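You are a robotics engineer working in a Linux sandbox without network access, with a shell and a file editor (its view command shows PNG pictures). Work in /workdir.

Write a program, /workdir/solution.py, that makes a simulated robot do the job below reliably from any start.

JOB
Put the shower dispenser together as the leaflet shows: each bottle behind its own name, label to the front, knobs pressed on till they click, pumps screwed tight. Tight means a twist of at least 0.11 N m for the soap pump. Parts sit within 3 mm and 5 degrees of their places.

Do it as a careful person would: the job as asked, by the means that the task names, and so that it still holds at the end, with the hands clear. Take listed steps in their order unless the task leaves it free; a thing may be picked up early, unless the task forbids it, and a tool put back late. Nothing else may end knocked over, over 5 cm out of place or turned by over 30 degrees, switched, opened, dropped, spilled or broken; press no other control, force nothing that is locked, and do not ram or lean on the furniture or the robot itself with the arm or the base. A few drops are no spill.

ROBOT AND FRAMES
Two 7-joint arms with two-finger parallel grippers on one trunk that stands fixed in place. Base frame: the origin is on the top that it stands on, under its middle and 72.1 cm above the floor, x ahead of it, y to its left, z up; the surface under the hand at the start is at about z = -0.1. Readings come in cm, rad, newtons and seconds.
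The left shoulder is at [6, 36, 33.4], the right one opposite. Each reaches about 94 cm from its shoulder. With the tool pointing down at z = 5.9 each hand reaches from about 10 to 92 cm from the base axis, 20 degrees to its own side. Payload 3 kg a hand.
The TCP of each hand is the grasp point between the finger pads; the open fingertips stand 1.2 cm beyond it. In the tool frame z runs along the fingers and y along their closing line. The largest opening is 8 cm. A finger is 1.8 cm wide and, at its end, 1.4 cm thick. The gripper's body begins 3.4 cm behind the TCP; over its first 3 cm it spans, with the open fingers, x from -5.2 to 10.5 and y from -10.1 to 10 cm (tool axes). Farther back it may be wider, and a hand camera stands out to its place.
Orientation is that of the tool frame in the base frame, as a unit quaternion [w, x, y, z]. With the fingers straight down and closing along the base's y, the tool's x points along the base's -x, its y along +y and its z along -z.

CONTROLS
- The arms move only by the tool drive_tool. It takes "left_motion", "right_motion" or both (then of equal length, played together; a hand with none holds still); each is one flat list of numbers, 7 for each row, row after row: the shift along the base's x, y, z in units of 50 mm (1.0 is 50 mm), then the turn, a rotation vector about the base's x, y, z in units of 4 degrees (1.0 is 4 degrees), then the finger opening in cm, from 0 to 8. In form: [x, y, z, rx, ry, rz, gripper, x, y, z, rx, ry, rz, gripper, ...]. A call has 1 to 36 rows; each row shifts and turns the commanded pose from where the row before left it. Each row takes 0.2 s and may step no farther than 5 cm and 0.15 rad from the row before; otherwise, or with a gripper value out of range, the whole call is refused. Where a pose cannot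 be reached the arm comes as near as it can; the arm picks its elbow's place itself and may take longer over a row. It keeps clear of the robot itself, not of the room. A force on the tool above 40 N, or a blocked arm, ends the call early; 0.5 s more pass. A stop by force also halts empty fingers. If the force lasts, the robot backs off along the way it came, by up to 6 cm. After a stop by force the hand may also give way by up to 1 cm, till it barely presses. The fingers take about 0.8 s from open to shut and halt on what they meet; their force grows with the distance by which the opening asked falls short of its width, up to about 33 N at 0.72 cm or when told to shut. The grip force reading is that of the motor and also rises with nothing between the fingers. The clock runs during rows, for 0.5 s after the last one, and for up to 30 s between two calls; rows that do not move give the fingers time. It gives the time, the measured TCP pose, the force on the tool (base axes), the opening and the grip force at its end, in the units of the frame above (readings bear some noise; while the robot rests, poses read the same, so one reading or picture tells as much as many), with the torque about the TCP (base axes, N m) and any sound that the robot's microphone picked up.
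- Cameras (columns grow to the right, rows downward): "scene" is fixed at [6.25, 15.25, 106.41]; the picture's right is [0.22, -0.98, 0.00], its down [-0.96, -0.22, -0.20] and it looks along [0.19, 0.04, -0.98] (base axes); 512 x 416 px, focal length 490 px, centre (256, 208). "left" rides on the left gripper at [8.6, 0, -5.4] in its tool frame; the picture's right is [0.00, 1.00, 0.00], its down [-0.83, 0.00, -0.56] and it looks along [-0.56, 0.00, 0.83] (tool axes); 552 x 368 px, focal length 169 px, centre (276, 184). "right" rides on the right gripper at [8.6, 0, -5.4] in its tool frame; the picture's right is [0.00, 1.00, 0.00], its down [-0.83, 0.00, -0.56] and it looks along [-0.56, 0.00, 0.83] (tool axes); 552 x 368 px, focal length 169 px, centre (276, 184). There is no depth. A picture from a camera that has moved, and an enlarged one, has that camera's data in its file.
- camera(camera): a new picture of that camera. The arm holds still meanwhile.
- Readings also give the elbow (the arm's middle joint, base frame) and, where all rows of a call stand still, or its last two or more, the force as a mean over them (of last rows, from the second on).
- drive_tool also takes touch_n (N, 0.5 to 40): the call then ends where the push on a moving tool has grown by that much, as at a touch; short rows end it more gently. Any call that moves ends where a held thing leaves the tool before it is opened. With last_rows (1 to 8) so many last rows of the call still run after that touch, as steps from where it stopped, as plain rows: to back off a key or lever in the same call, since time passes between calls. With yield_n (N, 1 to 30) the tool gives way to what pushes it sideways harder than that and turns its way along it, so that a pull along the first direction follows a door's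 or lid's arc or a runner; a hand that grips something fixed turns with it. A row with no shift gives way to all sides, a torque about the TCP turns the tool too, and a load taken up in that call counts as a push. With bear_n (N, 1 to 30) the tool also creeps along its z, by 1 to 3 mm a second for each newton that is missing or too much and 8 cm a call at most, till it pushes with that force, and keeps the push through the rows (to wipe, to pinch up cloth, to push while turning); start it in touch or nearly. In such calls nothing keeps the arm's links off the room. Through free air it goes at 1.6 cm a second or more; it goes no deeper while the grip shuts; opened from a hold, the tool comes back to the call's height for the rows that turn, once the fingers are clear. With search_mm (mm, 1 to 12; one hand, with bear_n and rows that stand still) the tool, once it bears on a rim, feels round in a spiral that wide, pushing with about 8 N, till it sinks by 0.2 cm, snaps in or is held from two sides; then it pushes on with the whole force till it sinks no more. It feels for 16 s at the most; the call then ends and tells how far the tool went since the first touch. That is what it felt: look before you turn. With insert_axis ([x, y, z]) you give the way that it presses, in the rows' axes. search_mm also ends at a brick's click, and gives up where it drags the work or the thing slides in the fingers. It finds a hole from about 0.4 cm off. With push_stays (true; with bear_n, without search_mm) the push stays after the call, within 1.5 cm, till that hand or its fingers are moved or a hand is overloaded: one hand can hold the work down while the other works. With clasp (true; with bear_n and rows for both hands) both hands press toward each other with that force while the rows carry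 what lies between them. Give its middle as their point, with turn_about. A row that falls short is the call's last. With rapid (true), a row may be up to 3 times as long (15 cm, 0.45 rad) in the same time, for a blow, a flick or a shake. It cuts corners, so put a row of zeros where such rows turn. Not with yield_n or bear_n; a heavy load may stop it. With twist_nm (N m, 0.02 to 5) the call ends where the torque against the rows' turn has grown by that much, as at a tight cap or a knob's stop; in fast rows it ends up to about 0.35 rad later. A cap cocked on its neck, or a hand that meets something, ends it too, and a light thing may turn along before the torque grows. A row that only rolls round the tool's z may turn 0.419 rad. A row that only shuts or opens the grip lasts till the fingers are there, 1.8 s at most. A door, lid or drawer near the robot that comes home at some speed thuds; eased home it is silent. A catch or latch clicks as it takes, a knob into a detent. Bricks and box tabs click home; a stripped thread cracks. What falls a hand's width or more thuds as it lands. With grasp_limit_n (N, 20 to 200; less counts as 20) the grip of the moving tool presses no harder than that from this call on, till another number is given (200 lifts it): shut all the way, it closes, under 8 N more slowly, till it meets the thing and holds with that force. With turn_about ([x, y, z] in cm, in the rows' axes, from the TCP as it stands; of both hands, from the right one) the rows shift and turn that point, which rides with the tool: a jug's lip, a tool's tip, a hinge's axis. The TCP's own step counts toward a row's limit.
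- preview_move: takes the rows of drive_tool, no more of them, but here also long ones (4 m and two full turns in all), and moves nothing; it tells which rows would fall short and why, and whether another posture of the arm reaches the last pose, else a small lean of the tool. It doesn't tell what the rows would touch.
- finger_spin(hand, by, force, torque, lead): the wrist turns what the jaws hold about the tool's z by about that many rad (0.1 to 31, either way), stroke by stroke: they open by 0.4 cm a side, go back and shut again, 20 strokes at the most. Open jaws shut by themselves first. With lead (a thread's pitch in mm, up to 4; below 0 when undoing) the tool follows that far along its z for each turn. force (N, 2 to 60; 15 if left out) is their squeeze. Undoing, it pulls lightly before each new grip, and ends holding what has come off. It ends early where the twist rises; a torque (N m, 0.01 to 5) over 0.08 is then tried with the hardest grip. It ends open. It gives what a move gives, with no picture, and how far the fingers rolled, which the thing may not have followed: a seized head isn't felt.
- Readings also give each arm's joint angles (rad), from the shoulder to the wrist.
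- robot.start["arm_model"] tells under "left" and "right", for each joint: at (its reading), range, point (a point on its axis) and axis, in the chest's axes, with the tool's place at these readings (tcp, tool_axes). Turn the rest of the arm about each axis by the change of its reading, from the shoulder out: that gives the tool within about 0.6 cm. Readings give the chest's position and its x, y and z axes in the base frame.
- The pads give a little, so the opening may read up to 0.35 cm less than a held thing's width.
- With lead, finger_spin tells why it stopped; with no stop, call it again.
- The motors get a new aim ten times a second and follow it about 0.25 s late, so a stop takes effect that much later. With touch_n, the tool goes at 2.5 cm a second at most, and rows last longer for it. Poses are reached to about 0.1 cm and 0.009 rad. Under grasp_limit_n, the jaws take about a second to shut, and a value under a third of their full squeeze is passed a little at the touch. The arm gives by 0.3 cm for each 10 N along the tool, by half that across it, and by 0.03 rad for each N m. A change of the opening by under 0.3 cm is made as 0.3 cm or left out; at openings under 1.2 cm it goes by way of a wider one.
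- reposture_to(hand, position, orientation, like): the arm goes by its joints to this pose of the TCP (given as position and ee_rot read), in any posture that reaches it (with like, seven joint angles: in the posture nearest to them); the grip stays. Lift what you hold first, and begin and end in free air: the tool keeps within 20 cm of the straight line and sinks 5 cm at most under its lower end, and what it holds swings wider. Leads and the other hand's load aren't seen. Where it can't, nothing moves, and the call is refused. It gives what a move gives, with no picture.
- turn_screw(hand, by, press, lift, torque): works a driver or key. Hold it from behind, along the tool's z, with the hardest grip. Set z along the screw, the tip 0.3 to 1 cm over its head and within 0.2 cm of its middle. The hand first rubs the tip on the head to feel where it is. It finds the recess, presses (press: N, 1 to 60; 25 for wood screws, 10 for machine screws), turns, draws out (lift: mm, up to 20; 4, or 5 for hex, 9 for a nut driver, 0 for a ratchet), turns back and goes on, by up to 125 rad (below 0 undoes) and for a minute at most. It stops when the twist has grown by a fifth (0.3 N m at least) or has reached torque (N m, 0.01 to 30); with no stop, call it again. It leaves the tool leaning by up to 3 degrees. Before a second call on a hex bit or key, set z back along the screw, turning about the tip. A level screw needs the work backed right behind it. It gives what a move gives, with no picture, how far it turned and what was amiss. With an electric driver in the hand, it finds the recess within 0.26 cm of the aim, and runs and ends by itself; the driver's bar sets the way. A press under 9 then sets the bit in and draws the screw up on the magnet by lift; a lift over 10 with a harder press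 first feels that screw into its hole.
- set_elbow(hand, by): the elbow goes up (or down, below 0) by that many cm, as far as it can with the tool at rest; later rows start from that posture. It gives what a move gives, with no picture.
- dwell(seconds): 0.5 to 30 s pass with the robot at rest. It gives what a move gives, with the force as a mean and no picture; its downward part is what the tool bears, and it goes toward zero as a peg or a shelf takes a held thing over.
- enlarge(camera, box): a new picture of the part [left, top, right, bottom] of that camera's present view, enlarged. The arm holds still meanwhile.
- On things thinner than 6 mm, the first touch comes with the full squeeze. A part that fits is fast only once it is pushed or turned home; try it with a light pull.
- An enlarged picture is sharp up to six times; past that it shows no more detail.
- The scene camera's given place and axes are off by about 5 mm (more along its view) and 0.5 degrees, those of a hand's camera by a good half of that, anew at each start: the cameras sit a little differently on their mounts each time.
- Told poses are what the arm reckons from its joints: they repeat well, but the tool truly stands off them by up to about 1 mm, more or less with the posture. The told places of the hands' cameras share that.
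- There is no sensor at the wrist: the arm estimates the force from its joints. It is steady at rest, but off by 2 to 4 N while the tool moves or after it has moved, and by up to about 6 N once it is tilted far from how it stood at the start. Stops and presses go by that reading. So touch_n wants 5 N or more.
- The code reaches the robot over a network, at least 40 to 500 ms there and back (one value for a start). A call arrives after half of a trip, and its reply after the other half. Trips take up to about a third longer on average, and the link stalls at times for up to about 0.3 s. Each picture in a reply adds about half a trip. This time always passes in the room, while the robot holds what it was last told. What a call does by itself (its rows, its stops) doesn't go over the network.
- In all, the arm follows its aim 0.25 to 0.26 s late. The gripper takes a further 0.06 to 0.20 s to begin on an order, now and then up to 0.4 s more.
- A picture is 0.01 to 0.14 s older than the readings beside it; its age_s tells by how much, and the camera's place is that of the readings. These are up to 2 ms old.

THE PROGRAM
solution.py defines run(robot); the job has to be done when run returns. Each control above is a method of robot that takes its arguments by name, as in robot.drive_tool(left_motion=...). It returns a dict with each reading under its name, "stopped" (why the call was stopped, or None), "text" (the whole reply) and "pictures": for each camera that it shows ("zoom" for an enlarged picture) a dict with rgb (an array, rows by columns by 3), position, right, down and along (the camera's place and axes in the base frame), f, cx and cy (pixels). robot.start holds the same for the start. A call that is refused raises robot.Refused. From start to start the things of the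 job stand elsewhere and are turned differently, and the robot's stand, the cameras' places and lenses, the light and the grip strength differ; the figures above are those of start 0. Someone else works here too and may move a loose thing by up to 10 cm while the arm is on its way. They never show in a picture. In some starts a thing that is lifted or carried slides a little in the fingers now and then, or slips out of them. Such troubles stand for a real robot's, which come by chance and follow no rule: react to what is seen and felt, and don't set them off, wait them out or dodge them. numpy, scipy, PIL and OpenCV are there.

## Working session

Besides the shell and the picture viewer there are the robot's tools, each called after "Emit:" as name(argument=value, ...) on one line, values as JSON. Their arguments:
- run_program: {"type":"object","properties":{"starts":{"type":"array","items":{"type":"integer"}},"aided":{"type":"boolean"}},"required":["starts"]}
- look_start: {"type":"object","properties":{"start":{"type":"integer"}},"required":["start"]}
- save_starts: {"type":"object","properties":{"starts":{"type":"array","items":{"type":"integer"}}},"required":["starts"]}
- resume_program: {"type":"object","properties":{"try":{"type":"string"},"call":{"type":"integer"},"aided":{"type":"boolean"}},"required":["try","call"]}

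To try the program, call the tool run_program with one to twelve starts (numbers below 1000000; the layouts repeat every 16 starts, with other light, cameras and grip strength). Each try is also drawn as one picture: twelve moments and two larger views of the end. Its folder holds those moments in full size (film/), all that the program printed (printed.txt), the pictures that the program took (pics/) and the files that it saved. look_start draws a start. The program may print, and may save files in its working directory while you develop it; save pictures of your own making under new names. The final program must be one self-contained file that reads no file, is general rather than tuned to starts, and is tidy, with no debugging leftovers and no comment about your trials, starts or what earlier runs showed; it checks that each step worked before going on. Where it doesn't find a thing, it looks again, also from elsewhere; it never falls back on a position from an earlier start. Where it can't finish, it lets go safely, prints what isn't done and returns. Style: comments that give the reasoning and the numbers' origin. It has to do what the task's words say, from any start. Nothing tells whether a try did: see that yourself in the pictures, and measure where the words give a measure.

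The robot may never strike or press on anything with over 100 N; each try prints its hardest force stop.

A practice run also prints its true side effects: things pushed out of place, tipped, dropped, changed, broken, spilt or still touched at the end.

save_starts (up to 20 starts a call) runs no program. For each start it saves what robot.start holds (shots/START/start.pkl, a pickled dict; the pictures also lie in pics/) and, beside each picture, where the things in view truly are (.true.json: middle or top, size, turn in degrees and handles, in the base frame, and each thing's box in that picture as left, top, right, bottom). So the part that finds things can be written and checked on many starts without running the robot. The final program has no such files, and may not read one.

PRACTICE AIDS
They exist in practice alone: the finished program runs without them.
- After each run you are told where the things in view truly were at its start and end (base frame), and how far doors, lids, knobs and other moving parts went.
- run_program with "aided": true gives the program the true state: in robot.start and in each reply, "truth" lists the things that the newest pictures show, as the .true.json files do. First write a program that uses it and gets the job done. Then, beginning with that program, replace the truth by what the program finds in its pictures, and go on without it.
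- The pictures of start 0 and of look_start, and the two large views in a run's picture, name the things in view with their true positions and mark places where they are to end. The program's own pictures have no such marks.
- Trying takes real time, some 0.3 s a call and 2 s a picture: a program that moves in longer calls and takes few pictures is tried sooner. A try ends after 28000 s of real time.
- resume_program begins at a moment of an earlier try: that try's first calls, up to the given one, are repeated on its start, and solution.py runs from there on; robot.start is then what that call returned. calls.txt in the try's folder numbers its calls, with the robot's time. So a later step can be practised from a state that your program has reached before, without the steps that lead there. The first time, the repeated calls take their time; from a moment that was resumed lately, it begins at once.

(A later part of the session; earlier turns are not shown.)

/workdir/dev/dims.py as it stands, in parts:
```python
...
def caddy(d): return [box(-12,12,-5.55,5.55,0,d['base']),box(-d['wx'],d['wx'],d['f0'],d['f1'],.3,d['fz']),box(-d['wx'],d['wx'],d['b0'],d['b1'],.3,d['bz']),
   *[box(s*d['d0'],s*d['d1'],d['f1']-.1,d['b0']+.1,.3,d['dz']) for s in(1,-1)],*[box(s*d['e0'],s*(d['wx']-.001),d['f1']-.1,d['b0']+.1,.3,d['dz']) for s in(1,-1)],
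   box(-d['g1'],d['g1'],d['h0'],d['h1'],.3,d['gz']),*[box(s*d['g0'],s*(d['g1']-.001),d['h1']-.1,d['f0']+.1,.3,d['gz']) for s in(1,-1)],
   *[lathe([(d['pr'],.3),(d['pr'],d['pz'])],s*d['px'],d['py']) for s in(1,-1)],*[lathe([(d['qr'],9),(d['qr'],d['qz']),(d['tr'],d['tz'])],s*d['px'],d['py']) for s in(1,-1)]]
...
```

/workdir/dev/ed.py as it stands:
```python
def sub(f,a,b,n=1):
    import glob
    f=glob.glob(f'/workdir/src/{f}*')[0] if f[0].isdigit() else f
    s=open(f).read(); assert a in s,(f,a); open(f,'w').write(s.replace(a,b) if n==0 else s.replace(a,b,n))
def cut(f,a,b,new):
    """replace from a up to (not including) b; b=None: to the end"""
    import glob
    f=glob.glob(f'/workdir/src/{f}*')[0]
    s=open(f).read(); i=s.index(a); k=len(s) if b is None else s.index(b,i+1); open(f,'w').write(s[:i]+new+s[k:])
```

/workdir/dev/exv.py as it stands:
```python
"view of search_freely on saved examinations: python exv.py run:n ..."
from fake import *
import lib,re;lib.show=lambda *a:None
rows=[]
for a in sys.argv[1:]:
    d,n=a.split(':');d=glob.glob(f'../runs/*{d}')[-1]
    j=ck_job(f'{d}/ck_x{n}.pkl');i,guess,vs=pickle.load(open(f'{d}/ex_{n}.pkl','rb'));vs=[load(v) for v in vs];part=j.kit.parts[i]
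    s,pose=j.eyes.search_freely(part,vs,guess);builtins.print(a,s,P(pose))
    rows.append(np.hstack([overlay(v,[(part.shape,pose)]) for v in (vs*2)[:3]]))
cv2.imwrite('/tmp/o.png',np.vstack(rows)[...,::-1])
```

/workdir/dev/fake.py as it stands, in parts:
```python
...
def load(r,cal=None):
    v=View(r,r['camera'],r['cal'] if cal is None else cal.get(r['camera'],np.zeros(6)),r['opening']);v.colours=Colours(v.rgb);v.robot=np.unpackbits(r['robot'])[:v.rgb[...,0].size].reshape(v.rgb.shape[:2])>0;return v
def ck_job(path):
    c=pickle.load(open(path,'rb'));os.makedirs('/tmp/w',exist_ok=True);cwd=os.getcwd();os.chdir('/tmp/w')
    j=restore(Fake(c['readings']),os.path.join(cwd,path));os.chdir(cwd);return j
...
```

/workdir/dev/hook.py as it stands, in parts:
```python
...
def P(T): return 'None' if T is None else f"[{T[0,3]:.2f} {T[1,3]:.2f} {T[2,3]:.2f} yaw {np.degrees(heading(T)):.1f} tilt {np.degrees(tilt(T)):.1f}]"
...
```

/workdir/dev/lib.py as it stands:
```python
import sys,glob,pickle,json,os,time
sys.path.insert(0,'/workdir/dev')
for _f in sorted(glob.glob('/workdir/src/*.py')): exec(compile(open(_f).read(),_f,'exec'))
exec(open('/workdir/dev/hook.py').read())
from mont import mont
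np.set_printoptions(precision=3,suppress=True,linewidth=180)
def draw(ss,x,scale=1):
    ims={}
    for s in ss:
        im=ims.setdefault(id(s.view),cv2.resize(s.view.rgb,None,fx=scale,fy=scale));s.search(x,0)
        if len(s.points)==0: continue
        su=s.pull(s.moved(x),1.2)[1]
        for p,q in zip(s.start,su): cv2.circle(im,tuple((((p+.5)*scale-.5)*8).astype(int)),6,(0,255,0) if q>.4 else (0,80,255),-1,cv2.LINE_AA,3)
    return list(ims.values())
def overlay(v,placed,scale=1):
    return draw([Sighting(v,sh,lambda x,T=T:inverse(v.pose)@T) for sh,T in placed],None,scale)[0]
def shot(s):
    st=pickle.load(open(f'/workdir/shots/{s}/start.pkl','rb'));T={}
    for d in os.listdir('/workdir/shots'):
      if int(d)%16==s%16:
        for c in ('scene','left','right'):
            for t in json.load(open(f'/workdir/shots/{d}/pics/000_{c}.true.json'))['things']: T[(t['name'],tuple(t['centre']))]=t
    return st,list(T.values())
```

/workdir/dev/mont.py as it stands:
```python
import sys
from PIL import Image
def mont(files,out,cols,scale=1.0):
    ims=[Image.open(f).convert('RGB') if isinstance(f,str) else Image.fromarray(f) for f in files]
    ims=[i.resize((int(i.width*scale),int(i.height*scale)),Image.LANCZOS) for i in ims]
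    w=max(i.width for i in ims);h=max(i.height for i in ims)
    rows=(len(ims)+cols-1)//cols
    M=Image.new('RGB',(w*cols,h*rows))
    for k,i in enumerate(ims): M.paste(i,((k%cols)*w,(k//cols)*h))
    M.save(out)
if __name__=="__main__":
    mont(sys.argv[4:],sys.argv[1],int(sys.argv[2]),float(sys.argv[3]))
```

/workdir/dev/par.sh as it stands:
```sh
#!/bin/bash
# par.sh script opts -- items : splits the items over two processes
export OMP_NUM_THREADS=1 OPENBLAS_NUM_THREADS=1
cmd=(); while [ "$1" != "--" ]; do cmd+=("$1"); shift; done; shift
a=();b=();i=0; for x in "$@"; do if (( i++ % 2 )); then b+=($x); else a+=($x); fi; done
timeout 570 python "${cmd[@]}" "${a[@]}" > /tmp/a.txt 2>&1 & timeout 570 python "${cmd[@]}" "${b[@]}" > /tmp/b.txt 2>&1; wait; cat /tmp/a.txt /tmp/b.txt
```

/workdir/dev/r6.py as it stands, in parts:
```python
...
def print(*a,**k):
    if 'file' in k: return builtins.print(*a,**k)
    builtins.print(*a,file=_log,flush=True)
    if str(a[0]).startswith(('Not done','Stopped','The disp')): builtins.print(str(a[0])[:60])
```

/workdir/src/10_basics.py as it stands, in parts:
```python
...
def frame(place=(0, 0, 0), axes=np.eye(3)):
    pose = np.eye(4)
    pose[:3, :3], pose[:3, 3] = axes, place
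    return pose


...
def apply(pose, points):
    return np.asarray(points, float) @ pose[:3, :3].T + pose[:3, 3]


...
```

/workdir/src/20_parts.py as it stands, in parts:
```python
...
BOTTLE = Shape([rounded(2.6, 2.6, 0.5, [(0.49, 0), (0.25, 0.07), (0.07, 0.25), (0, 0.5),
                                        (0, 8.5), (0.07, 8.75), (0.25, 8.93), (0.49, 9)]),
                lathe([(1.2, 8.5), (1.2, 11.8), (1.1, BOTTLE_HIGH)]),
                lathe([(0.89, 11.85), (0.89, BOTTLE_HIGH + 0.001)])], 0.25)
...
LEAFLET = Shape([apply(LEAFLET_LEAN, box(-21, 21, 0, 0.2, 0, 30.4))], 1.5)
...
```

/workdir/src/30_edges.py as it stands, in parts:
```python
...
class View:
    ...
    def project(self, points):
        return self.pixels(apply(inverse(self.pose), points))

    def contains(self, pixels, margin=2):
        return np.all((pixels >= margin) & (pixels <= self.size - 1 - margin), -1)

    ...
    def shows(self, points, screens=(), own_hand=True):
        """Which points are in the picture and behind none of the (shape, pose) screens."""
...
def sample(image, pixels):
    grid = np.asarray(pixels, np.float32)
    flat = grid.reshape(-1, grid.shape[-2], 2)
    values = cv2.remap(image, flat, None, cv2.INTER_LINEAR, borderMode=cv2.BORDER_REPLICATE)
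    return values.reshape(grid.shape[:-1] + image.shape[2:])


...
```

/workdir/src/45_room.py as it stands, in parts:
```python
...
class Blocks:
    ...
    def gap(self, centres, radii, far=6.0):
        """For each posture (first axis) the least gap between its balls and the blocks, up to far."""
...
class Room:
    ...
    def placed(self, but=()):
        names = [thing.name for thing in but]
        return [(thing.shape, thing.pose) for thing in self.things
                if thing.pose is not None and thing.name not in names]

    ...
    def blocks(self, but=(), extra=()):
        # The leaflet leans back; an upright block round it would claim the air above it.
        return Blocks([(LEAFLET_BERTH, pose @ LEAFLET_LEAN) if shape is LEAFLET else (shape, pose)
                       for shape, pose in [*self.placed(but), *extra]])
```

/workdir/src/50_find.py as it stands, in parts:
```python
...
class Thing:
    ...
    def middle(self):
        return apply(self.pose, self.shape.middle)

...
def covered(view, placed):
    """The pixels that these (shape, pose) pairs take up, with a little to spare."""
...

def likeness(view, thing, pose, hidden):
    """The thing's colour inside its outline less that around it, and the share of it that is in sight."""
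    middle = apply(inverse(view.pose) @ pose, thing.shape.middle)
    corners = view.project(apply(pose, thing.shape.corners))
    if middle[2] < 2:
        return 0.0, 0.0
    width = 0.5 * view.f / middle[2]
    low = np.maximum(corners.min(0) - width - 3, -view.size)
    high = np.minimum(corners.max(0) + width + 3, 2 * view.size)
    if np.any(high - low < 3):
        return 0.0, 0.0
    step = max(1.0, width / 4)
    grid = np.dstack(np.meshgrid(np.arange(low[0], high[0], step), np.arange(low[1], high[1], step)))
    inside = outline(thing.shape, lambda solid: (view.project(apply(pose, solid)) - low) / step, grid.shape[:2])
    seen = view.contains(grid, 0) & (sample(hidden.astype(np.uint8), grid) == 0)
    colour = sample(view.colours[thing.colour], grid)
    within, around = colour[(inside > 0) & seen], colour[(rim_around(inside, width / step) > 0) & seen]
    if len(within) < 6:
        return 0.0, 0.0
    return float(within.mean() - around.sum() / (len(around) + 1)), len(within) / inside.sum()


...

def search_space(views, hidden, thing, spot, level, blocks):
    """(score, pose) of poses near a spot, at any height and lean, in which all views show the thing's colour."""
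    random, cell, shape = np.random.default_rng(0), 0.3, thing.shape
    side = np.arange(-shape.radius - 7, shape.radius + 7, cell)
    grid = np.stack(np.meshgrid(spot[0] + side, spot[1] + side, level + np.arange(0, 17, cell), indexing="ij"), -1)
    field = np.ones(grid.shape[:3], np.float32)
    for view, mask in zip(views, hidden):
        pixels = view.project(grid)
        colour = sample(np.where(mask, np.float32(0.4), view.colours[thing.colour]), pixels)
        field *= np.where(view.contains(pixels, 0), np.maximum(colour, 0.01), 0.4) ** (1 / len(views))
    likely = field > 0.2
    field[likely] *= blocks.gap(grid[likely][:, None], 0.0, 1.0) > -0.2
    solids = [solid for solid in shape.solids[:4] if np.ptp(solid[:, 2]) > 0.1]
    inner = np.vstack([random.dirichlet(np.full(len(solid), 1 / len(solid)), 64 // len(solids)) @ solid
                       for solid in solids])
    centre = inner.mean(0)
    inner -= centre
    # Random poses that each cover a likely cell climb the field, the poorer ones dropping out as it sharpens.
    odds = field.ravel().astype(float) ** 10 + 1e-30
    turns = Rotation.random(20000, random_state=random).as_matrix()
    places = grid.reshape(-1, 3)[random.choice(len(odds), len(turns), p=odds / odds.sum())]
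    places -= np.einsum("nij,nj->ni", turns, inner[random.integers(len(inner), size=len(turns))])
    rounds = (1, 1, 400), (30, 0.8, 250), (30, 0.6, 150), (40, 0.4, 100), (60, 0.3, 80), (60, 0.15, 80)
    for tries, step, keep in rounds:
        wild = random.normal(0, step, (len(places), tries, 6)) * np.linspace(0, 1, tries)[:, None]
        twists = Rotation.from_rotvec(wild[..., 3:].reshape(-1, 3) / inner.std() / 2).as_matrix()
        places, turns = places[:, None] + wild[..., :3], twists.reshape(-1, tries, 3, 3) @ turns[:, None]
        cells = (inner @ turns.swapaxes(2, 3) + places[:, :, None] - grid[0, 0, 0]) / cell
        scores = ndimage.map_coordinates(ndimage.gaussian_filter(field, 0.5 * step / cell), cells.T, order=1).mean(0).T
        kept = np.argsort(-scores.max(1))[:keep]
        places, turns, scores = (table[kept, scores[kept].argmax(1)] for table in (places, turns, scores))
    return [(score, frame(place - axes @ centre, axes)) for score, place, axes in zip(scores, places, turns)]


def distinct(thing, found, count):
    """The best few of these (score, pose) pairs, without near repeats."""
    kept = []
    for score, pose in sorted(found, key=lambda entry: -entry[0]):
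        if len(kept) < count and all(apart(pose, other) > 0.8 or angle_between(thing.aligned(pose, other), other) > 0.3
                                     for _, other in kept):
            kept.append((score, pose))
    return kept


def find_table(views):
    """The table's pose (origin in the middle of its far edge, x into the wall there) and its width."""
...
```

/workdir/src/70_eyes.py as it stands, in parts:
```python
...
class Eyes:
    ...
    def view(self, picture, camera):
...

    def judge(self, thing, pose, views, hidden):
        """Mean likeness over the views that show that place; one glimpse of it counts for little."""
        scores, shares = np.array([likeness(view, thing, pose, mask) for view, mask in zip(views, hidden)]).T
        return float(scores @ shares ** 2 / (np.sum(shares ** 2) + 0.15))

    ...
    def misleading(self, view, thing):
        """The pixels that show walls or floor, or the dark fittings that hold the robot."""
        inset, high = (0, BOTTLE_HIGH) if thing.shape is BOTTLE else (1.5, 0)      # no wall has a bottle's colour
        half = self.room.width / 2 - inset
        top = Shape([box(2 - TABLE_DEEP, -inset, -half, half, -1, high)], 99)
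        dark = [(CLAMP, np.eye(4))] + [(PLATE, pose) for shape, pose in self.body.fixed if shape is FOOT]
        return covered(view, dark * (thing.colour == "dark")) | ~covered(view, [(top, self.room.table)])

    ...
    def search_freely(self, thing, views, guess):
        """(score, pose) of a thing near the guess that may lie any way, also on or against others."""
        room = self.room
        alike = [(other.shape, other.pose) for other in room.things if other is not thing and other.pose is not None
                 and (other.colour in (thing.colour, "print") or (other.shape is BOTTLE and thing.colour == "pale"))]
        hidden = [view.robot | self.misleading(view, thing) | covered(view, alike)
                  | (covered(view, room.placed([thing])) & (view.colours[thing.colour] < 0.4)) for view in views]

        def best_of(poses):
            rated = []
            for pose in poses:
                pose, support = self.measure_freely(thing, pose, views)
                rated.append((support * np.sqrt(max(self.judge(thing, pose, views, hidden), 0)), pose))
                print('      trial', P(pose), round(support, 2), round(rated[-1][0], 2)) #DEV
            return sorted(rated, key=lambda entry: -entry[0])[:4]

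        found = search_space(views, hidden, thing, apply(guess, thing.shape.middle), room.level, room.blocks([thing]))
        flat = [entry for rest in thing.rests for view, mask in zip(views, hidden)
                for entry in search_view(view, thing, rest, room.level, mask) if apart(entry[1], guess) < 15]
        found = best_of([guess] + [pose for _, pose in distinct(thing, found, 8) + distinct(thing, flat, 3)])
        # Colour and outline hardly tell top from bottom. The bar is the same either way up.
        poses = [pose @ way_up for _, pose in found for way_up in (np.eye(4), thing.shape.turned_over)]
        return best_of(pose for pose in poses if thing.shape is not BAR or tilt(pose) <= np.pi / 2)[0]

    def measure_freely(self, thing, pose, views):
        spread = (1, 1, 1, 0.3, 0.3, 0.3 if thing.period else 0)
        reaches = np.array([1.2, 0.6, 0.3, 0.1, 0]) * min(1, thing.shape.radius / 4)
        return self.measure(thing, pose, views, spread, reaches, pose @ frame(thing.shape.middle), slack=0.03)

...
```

View /tmp/o.png

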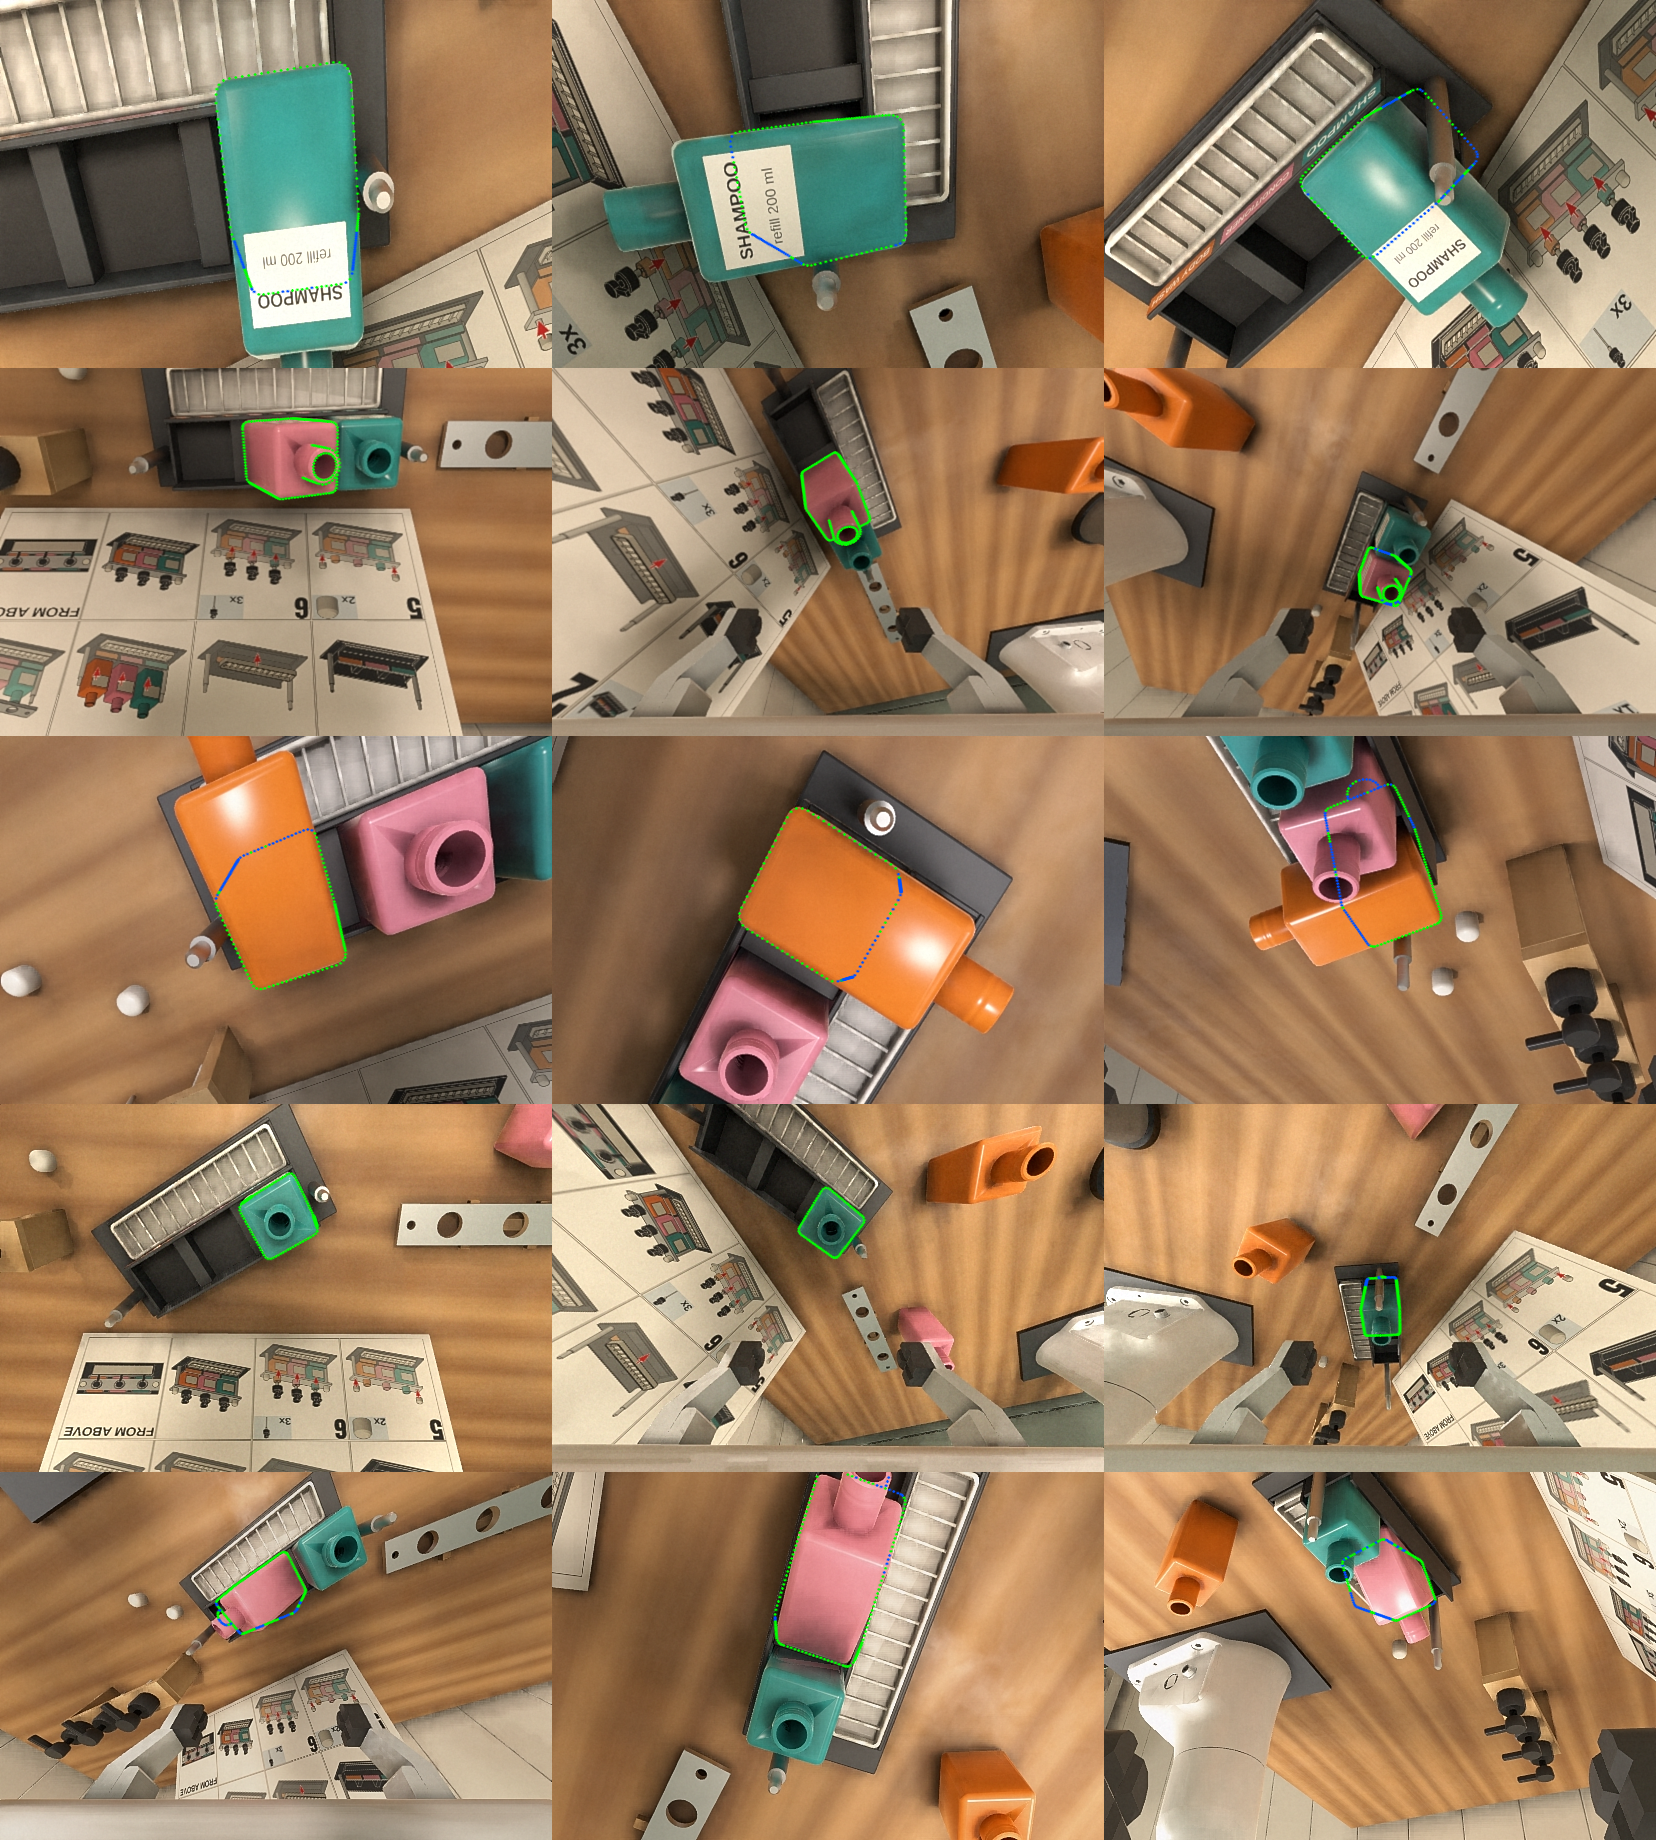

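```bash
cd /workdir/dev; python exv.py 217:379 218:170 205:278 208:239; grep "TRUTH body" ../runs/047_start217/trace.txt | head -4
```

```text
      trial [33.46 -17.81 5.70 yaw -54.0 tilt 6.1] 0.31 0.19
      trial [35.88 -18.29 0.59 yaw -5.0 tilt 28.0] 0.2 0.12
      trial [35.22 -18.94 0.39 yaw -18.9 tilt 25.3] 0.23 0.12
      trial [35.45 -17.77 1.78 yaw 44.1 tilt 31.6] 0.3 0.19
      trial [34.36 -20.08 0.82 yaw -64.9 tilt 19.9] 0.25 0.17
      trial [31.40 -18.08 13.70 yaw -141.3 tilt 165.7] 0.43 0.3
      trial [29.24 -21.76 1.42 yaw -163.5 tilt 40.7] 0.27 0.13
      trial [34.70 -18.80 0.13 yaw -48.8 tilt 22.5] 0.29 0.13
      trial [35.21 -17.86 0.54 yaw 18.1 tilt 25.6] 0.25 0.14
      trial [32.10 -18.95 -0.25 yaw 36.9 tilt 11.8] 0.43 0.29
      trial [35.02 -16.17 1.66 yaw -82.1 tilt 84.3] 0.44 0.18
      trial [34.81 -15.16 2.56 yaw 12.5 tilt 95.8] 0.25 0.15
      trial [30.21 -19.12 13.28 yaw -138.8 tilt 153.7] 0.42 0.26
      trial [33.69 -17.69 5.16 yaw -140.3 tilt 17.0] 0.33 0.22
      trial [31.93 -19.02 -0.25 yaw 36.8 tilt 13.3] 0.44 0.3
      trial [33.49 -17.86 8.71 yaw 37.9 tilt 169.1] 0.72 0.48
      trial [34.75 -17.65 1.37 yaw 69.8 tilt 30.8] 0.3 0.16
      trial [31.61 -18.64 9.65 yaw 43.1 tilt 161.7] 0.36 0.18
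      trial [33.49 -17.89 6.24 yaw -53.4 tilt 7.0] 0.31 0.19
      trial [31.57 -18.44 14.07 yaw -52.5 tilt 166.4] 0.4 0.28
217:379 0.4821513994633043 [33.49 -17.86 8.71 yaw 37.9 tilt 169.1]
      trial [37.84 -14.69 22.39 yaw -65.9 tilt 9.3] 0.44 0.19
      trial [38.52 -14.10 0.21 yaw -66.6 tilt 0.2] 0.81 0.65
      trial [39.76 -15.71 0.31 yaw -67.3 tilt 16.9] 0.6 0.48
      trial [38.52 -14.10 0.21 yaw 113.3 tilt 0.2] 0.81 0.65
      trial [38.52 -14.10 0.21 yaw -156.7 tilt 0.3] 0.81 0.65
      trial [38.52 -14.09 0.21 yaw 113.4 tilt 0.3] 0.81 0.65
      trial [40.72 -15.28 0.32 yaw 24.6 tilt 19.6] 0.55 0.45
      trial [38.52 -14.10 0.22 yaw -156.6 tilt 0.2] 0.81 0.66
      trial [38.52 -14.11 0.20 yaw -66.7 tilt 0.2] 0.81 0.65
      trial [38.52 -14.10 0.21 yaw -156.6 tilt 0.2] 0.81 0.65
      trial [38.49 -14.18 9.18 yaw -156.5 tilt 177.4] 0.83 0.66
      trial [38.52 -14.10 0.21 yaw 113.4 tilt 0.2] 0.81 0.65
      trial [38.49 -14.18 9.18 yaw 113.6 tilt 177.4] 0.83 0.66
      trial [38.52 -14.10 0.21 yaw -66.6 tilt 0.2] 0.81 0.65
      trial [38.49 -14.18 9.18 yaw -66.4 tilt 177.4] 0.83 0.66
      trial [38.52 -14.10 0.21 yaw -156.6 tilt 0.2] 0.81 0.65
      trial [38.49 -14.18 9.18 yaw -156.5 tilt 177.4] 0.83 0.66
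218:170 0.6602958606070406 [38.49 -14.18 9.18 yaw -156.5 tilt 177.4]
      trial [33.73 -19.73 16.14 yaw -75.8 tilt 7.6] 0.35 0.1
      trial [35.29 -25.74 2.65 yaw 116.1 tilt 58.1] 0.48 0.26
      trial [35.28 -24.08 2.27 yaw 101.7 tilt 40.7] 0.4 0.23
      trial [35.44 -25.77 2.60 yaw 12.4 tilt 58.6] 0.47 0.24
      trial [35.27 -23.86 0.66 yaw 101.3 tilt 41.8] 0.44 0.16
      trial [35.48 -25.78 2.60 yaw 113.4 tilt 58.7] 0.47 0.24
      trial [35.52 -25.77 2.79 yaw -170.2 tilt 58.6] 0.46 0.22
      trial [34.32 -17.47 10.35 yaw -171.7 tilt 135.4] 0.54 0.35
      trial [35.24 -25.57 2.81 yaw 113.8 tilt 55.8] 0.48 0.28
      trial [33.82 -15.51 6.41 yaw 98.2 tilt 100.0] 0.6 0.33
      trial [34.13 -17.03 6.56 yaw 96.4 tilt 109.9] 0.52 0.21
      trial [34.33 -18.23 7.59 yaw 101.0 tilt 122.5] 0.57 0.27
      trial [34.02 -16.30 8.14 yaw -169.3 tilt 115.5] 0.57 0.39
      trial [35.39 -23.72 3.59 yaw -171.2 tilt 42.4] 0.47 0.31
      trial [33.85 -15.70 6.76 yaw 101.5 tilt 104.3] 0.62 0.36
      trial [35.35 -24.28 4.77 yaw 123.7 tilt 79.6] 0.6 0.33
      trial [35.34 -25.73 2.65 yaw 115.1 tilt 57.9] 0.46 0.25
      trial [34.09 -17.47 6.62 yaw 115.5 tilt 113.4] 0.54 0.24
      trial [34.15 -17.35 7.42 yaw 101.8 tilt 117.1] 0.53 0.25
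      trial [35.62 -25.80 2.76 yaw 102.7 tilt 59.3] 0.48 0.23
205:278 0.39032377234453697 [34.02 -16.30 8.14 yaw -169.3 tilt 115.5]
      trial [41.83 35.38 9.00 yaw -11.6 tilt 165.2] 0.52 0.36
      trial [43.91 33.86 -0.46 yaw -103.2 tilt 17.7] 0.39 0.3
      trial [41.39 34.39 0.04 yaw -103.5 tilt 8.1] 0.34 0.22
      trial [41.27 34.72 0.01 yaw -103.3 tilt 5.5] 0.34 0.22
      trial [44.37 34.79 -0.45 yaw 77.7 tilt 18.1] 0.42 0.33
      trial [41.17 34.40 0.25 yaw -104.1 tilt 7.9] 0.35 0.23
      trial [44.20 35.33 -0.61 yaw -102.4 tilt 16.3] 0.43 0.31
      trial [40.54 35.56 10.14 yaw 167.3 tilt 168.8] 0.47 0.32
      trial [42.31 34.03 -0.51 yaw 168.7 tilt 9.6] 0.36 0.23
      trial [41.44 33.73 -0.43 yaw 78.4 tilt 12.3] 0.34 0.21
      trial [46.13 35.28 3.92 yaw 56.5 tilt 104.4] 0.4 0.3
      trial [41.04 34.89 -0.21 yaw 77.6 tilt 8.2] 0.4 0.25
      trial [41.54 35.43 8.13 yaw -12.2 tilt 156.1] 0.63 0.48
      trial [44.46 33.74 -0.28 yaw -10.6 tilt 21.8] 0.39 0.31
      trial [45.13 34.62 -0.13 yaw 77.6 tilt 24.3] 0.45 0.34
      trial [41.54 35.43 8.12 yaw 77.7 tilt 156.1] 0.64 0.48
      trial [40.53 35.51 10.12 yaw 168.2 tilt 168.3] 0.46 0.29
      trial [42.21 35.34 1.45 yaw 168.7 tilt 10.8] 0.37 0.25
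      trial [45.22 35.08 -0.14 yaw -102.2 tilt 24.4] 0.44 0.34
      trial [41.62 35.41 8.08 yaw -102.3 tilt 160.9] 0.61 0.47
208:239 0.47866828271831374 [41.54 35.43 8.12 yaw 77.7 tilt 156.1]
   TRUTH body wash bottle [5.6, -10.1, 5.6] -34.0 0
   TRUTH body wash bottle [6.3, -7.2, 24.9] -32.0 16
   TRUTH body wash bottle [14.1, -8.5, 39.7] -36.0 12
   TRUTH body wash bottle [21.2, -12.5, 39.0] -40.0 8
```

```bash
cd /workdir/dev; cp ../src/50_find.py /tmp/50_old.py; cp ../src/70_eyes.py /tmp/70_old.py; python - <<'EOF'
from ed import *
cut('50','    solids = [solid for solid in shape.solids[:4] if np.ptp','def distinct(','''    solids = [solid for solid in shape.solids[:4] if np.ptp(solid[:, 2]) > 0.1]
    half, centre = np.ptp(np.vstack(solids), axis=0) / 2, np.vstack(solids).min(0)
    centre += half
    inner = np.vstack([random.dirichlet(np.full(len(solid), 1 / len(solid)), 64 // len(solids)) @ solid
                       for solid in solids]) - centre
    odds = field.ravel().astype(float) ** 10 + 1e-30
    places = grid.reshape(-1, 3)[random.choice(len(odds), 20000, p=odds / odds.sum())]
    # Sight lines spread evenly over the coloured patches: the right pose is in the way of them all.
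    lines = np.array([(view.pose[:3, 3], view.rays(pixel)) for view in views for pixel in
                      random.choice(np.unique(view.project(places) // 6, axis=0) * 6 + 3, 20)], np.float32)

    def rate(places, turns, blur):
        cells = (inner @ turns.swapaxes(1, 2) + places[:, None] - grid[0, 0, 0]) / cell
        filled = ndimage.map_coordinates(ndimage.gaussian_filter(field, blur / cell), cells.T, order=1).mean(0)
        eyes, rays = (lines[:, 0] - places[:, None]) @ turns, lines[:, 1] @ turns + 1e-9
        depth = (half / np.abs(rays) - eyes / rays).min(2) + (half / np.abs(rays) + eyes / rays).min(2)
        return filled * np.clip(1 + depth / 2, 0, 1).mean(1)

    # Random poses that each cover a likely cell climb the field, the poorer ones dropping out as it sharpens.
    turns = Rotation.random(len(places), random_state=random).as_matrix()
    places -= np.einsum("nij,nj->ni", turns, inner[random.integers(len(inner), size=len(turns))])
    rounds = (1, 1, 400), (30, 0.8, 250), (30, 0.6, 150), (40, 0.4, 100), (60, 0.3, 80), (60, 0.15, 80)
    for tries, step, keep in rounds:
        wild = (random.normal(0, step, (len(places), tries, 6)) * np.linspace(0, 1, tries)[:, None]).reshape(-1, 6)
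        places = places.repeat(tries, 0) + wild[:, :3]
        turns = Rotation.from_rotvec(wild[:, 3:] / inner.std() / 2).as_matrix() @ turns.repeat(tries, 0)
        scores = rate(places, turns, step / 2).reshape(-1, tries)
        kept = (np.arange(len(scores)) * tries + scores.argmax(1))[np.argsort(-scores.max(1))[:keep]]
        places, turns, scores = places[kept], turns[kept], scores.ravel()[kept]
    return [(score, frame(place - axes @ centre, axes)) for score, place, axes in zip(scores, places, turns)]


''')
cut('70','        alike = [(other.shape','        found = search_space(','''        # The leaflet and the bottles' labels are as pale as the pale parts.
        alike = [(other.shape, other.pose) for other in room.things if other is not thing and other.pose is not None
                 and (other.colour == thing.colour or (other.shape in (LEAFLET, BOTTLE) and thing.colour == "pale"))]
        hidden = [view.robot | self.misleading(view, thing) | covered(view, alike)
                  | (covered(view, room.placed([thing])) & (view.colours[thing.colour] < 0.4))
                  | ((view.colours["pale"] > 0.5) & (thing.shape is BOTTLE)) for view in views]

        def best_of(poses):
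            rated = []
            for pose in poses:
                pose, support = self.measure_freely(thing, pose, views)
                if apply(pose, thing.shape.corners)[:, 2].min() < room.level - 1.2:
                    support /= 2    # nothing reaches into the table
                rated.append((support * np.sqrt(max(self.judge(thing, pose, views, hidden), 0)), pose))
                print('      trial', P(pose), round(support, 2), round(rated[-1][0], 2)) #DEV
            return distinct(thing, rated, 4)

''')
EOF
./par.sh exb.py -- $(cat /tmp/ex2.txt) > /tmp/n1.txt; sort /tmp/n1.txt | grep -v none | awk '$7<0.6 || $14!="OK"' | cut -c5-
```

```text
start205 278 conditioner_bottle there 2 score 0.38 err 1.4 dt 19 tilt 50 MISS 3s
start205 458 conditioner_bottle there 2 score 0.56 err 0.2 dt 1 tilt 50 OK 3s
start206 114 drip_dish there 0 score 0.56 err 0.1 dt 1 tilt 2 OK 3s
start206 530 second_pump there 0 score 0.61 err 3.4 dt 0 tilt 90 FALSE 3s
start206 627 second_pump there 0 score 0.59 err 3.4 dt 0 tilt 90 FALSE 3s
start206 717 second_pump there 1 score 0.61 err 3.5 dt 1 tilt 89 FALSE 3s
start206 761 second_pump there 0 score 0.62 err 3.3 dt 0 tilt 90 FALSE 3s
start206 872 second_pump there 1 score 0.65 err 9.8 dt 0 tilt 0 FALSE 3s
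start208 239 shampoo_bottle there 2 score 0.33 err 3.6 dt 35 tilt 73 MISS 3s
start208 297 shampoo_bottle there 2 score 0.29 err 2.3 dt 0 tilt 73 MISS 3s
start208 609 shampoo_bottle there 2 score 0.38 err 3.2 dt 87 tilt 73 MISS 3s
start208 686 shampoo_bottle there 2 score 0.29 err 2.2 dt 0 tilt 73 MISS 3s
start208 844 shampoo_bottle there 2 score 0.38 err 3.2 dt 87 tilt 73 MISS 3s
start208 999 shampoo_bottle there 2 score 0.40 err 2.9 dt 85 tilt 73 MISS 3s
start209 153 drip_dish there 0 score 0.49 err 0.4 dt 0 tilt 8 OK 3s
start210 1262 conditioner_bottle there 1 score 0.35 err 0.1 dt 0 tilt 19 weak 3s
start210 1546 conditioner_bottle there 1 score 0.27 err 1.4 dt 110 tilt 19 MISS 3s
start210 1734 conditioner_bottle there 1 score 0.34 err 0.1 dt 0 tilt 19 weak 3s
start210 1920 conditioner_bottle there 1 score 0.34 err 0.1 dt 0 tilt 19 weak 3s
start210 2106 conditioner_bottle there 1 score 0.31 err 5.3 dt 36 tilt 19 MISS 3s
start210 528 conditioner_bottle there 1 score 0.20 err 5.9 dt 74 tilt 19 MISS 3s
start210 707 conditioner_bottle there 1 score 0.35 err 0.1 dt 0 tilt 19 weak 3s
start210 799 conditioner_bottle there 1 score 0.35 err 2.5 dt 45 tilt 19 MISS 4s
start210 980 conditioner_bottle there 1 score 0.26 err 3.4 dt 23 tilt 19 MISS 4s
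start213 408 second_knob there 0 score 0.23 err 1.1 dt 13 tilt 0 MISS 2s
start217 379 body_wash_bottle there 3 score 0.34 err 1.9 dt 65 tilt 80 MISS 3s
start218 170 shampoo_bottle there 0 score 0.41 err 2.1 dt 118 tilt 0 MISS 3s
start218 395 conditioner_bottle there 0 score 0.81 err 3.5 dt 0 tilt 90 FALSE 3s
start218 513 body_wash_bottle there 0 score 0.41 err 2.6 dt 86 tilt 0 MISS 3s
```

```bash
cd /workdir/dev; python - <<'EOF'
from ed import *
cut('50','def search_space(','    solids = [solid for solid in shape.solids[:4] if np.ptp','''def search_space(views, hidden, thing, spot, room):
    """(score, pose) of poses near a spot, at any height and lean, in which all views show the thing's colour."""
    random, cell, shape = np.random.default_rng(0), 0.3, thing.shape
    side = np.arange(-shape.radius - 7, shape.radius + 7, cell)
    grid = np.stack(np.meshgrid(spot[0] + side, spot[1] + side, room.level + np.arange(0, 17, cell), indexing="ij"), -1)

    def colour_at(view, mask, pixels):
        colour = sample(np.where(mask, np.float32(0.4), view.colours[thing.colour]), pixels)
        return np.where(view.contains(pixels, 0), np.maximum(colour, 0.01), 0.4)

    colours = np.array([colour_at(view, mask, view.project(grid)) for view, mask in zip(views, hidden)])
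    for view, colour in zip(views, colours):
        # Where one view misses what another shows, something may be in its way.
        missed = (colour < 0.4) & (colours.max(0) > 0.6)
        colour[missed] = np.where(view.shows(grid[missed], room.placed([thing])), colour[missed], 0.5)
    field = colours.prod(0) ** (1 / len(views))
    likely = field > 0.2
    field[likely] *= room.blocks([thing]).gap(grid[likely][:, None], 0.0, 1.0) > -0.2
''')
cut('50','    lines = np.array([(view.pose','    def rate(','''    lines = []
    for view, mask in zip(views, hidden):
        pixels = np.unique(view.project(places) // 4, axis=0) * 4 + 2
        odds = colour_at(view, mask, pixels).astype(float) ** 4
        lines += [(view.pose[:3, 3], ray) for ray in view.rays(random.choice(pixels, 20, p=odds / odds.sum()))]
    lines = np.array(lines)

''')
sub('50','def likeness(view, thing, pose, hidden):','def likeness(view, thing, pose, hidden, screens=()):')
sub('50','''    within, around = colour''','''    if screens:
        missed = (inside > 0) & (colour < 0.4)
        seen[missed] &= view.shows(view.pose[:3, 3] + view.rays(grid[missed]) * middle[2], screens)
    within, around = colour''')
sub('70','''    def judge(self, thing, pose, views, hidden):''','''    def judge(self, thing, pose, views, hidden, screens=()):''')
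sub('70','likeness(view, thing, pose, mask) for view, mask in zip(views, hidden)]).T','likeness(view, thing, pose, mask, screens) for view, mask in zip(views, hidden)]).T')
sub('70','''                  | (covered(view, room.placed([thing])) & (view.colours[thing.colour] < 0.4))
''','')
sub('70','''                rated.append((support * np.sqrt(max(self.judge(thing, pose, views, hidden), 0)), pose))''','''                colour = self.judge(thing, pose, views, hidden, room.placed([thing]))
                rated.append((support * np.sqrt(max(colour, 0)), pose))''')
sub('70','room.level, room.blocks([thing]))','room)')
EOF
./par.sh exb.py -- $(cat /tmp/ex2.txt) > /tmp/n1.txt; sort /tmp/n1.txt | grep -v none | awk '$7<0.6 || $14!="OK"' | cut -c5-
```

```text
start206 530 second_pump there 0 score 0.61 err 3.4 dt 0 tilt 90 FALSE 4s
start206 627 second_pump there 0 score 0.59 err 3.4 dt 0 tilt 90 FALSE 4s
start206 717 second_pump there 1 score 0.61 err 3.5 dt 1 tilt 89 FALSE 4s
start206 761 second_pump there 0 score 0.62 err 3.3 dt 0 tilt 90 FALSE 4s
start206 872 second_pump there 1 score 0.65 err 9.8 dt 0 tilt 0 FALSE 4s
start208 239 shampoo_bottle there 2 score 0.42 err 2.1 dt 75 tilt 73 MISS 5s
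start208 297 shampoo_bottle there 2 score 0.40 err 2.1 dt 75 tilt 73 MISS 4s
start208 609 shampoo_bottle there 2 score 0.41 err 2.1 dt 75 tilt 73 MISS 4s
start208 686 shampoo_bottle there 2 score 0.41 err 2.1 dt 75 tilt 73 MISS 4s
start208 844 shampoo_bottle there 2 score 0.37 err 2.7 dt 57 tilt 73 MISS 4s
start213 408 second_knob there 0 score 0.23 err 10.0 dt 90 tilt 0 MISS 2s
start217 379 body_wash_bottle there 3 score 0.30 err 3.5 dt 55 tilt 80 MISS 5s
start218 395 conditioner_bottle there 0 score 0.81 err 3.5 dt 0 tilt 90 FALSE 5s
```

```bash
cd /workdir/dev; python exv.py 217:379 208:239 | head -40; grep "TRUTH body" ../runs/047_start217/trace.txt | sed -n 5,12p; cat > /tmp/d.py <<'EOF'
from fake import *
import lib
d='../runs/047_start217';n=379
j=ck_job(f'{d}/ck_x{n}.pkl');i,guess,vs=pickle.load(open(f'{d}/ex_{n}.pkl','rb'));vs=[load(v) for v in vs];part=j.kit.parts[i]
print(P(j.kit.caddy.pose))
ims=[]
for v in vs:
    h=v.robot|j.eyes.misleading(v,part)|(v.colours['pale']>.5)
    ims.append(np.vstack([overlay(v,j.room.placed([part])),np.dstack([np.where(h,.4,v.colours[part.colour])*255]*3).astype(np.uint8)]))
cv2.imwrite('/tmp/o.png',np.hstack(ims)[...,::-1])
EOF
PYTHONPATH=$PYTHONPATH:. python /tmp/d.py
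```

```text
      trial [33.46 -17.81 5.70 yaw -54.0 tilt 6.1] 0.31 0.2
      trial [27.73 -24.32 4.99 yaw 6.8 tilt 70.8] 0.25 0.17
      trial [25.98 -22.91 5.03 yaw 68.8 tilt 72.4] 0.36 0.24
      trial [26.80 -23.68 5.34 yaw -41.8 tilt 70.9] 0.27 0.18
      trial [26.42 -23.53 4.97 yaw 141.6 tilt 74.0] 0.34 0.23
      trial [26.37 -22.95 4.20 yaw -145.9 tilt 67.5] 0.34 0.23
      trial [26.83 -23.67 5.07 yaw 143.5 tilt 72.3] 0.29 0.2
      trial [27.56 -24.74 6.13 yaw -24.1 tilt 85.8] 0.31 0.21
      trial [26.22 -23.08 4.73 yaw -144.8 tilt 70.8] 0.36 0.24
      trial [33.23 -19.93 0.07 yaw 36.3 tilt 15.0] 0.38 0.29
      trial [34.08 -16.77 1.08 yaw -105.8 tilt 77.0] 0.23 0.14
      trial [35.22 -16.36 0.40 yaw -99.6 tilt 77.5] 0.2 0.12
      trial [33.36 -21.16 -0.11 yaw 32.2 tilt 25.0] 0.38 0.3
      trial [33.20 -17.37 8.16 yaw 34.5 tilt 157.3] 0.25 0.19
      trial [25.99 -23.37 5.85 yaw -143.8 tilt 80.7] 0.38 0.26
      trial [33.81 -17.59 7.00 yaw -147.4 tilt 98.4] 0.37 0.25
      trial [26.12 -23.38 5.62 yaw 135.0 tilt 80.9] 0.32 0.22
      trial [32.88 -17.37 7.20 yaw 136.0 tilt 102.6] 0.3 0.19
      trial [27.58 -24.75 6.21 yaw -25.3 tilt 86.4] 0.31 0.21
      trial [32.73 -17.36 6.81 yaw -7.2 tilt 99.2] 0.25 0.16
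217:379 0.2961225446269663 [33.36 -21.16 -0.11 yaw 32.2 tilt 25.0]
      trial [41.83 35.38 9.00 yaw -11.6 tilt 165.2] 0.26 0.22
      trial [45.96 34.34 10.94 yaw -102.3 tilt 148.4] 0.54 0.42
      trial [51.14 34.11 6.57 yaw 104.8 tilt 92.7] 0.34 0.2
      trial [45.25 34.82 13.07 yaw 166.2 tilt 155.5] 0.48 0.36
      trial [46.02 34.34 10.78 yaw -102.4 tilt 148.2] 0.54 0.42
      trial [44.91 34.49 13.58 yaw 168.2 tilt 157.4] 0.54 0.4
      trial [46.87 35.74 12.36 yaw 117.8 tilt 144.7] 0.34 0.21
      trial [45.26 34.82 13.05 yaw 166.2 tilt 155.5] 0.49 0.37
      trial [47.66 34.97 12.99 yaw 148.5 tilt 141.0] 0.35 0.21
      trial [41.28 35.91 -0.46 yaw 77.0 tilt 7.4] 0.39 0.32
      trial [42.53 37.53 -0.26 yaw 65.3 tilt 18.9] 0.33 0.24
      trial [41.21 34.41 0.09 yaw 76.4 tilt 8.0] 0.36 0.29
      trial [46.02 34.34 10.77 yaw -102.4 tilt 148.1] 0.55 0.42
      trial [41.43 35.53 3.24 yaw -102.3 tilt 31.1] 0.47 0.36
      trial [44.91 34.49 13.58 yaw 168.2 tilt 157.4] 0.54 0.4
      trial [41.63 35.50 3.92 yaw 168.1 tilt 20.5] 0.39 0.28
      trial [41.30 35.49 -0.36 yaw 77.4 tilt 6.1] 0.43 0.36
      trial [42.10 35.23 8.17 yaw 75.9 tilt 176.8] 0.25 0.21
      trial [41.42 34.38 0.11 yaw 76.4 tilt 8.2] 0.34 0.28
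   TRUTH body wash bottle [32.7, -18.2, 28.8] -52.0 1
   TRUTH body wash bottle [30.5, -20.1, 6.7] -53.0 80
   TRUTH body wash bottle [39.3, -11.0, 20.3] -71.0 58
   TRUTH body wash bottle [18.2, -9.0, 26.0] -111.0 13
   TRUTH body wash bottle [16.7, -20.5, 8.8] -113.0 0
   TRUTH body wash bottle [18.9, -16.0, 24.4] -113.0 3
   TRUTH body wash bottle [32.6, -18.2, 11.3] -53.0 0
   TRUTH body wash bottle [32.8, -18.1, 6.4] -53.0 1
[26.82 -14.04 -0.34 yaw -52.7 tilt 0.0]
```

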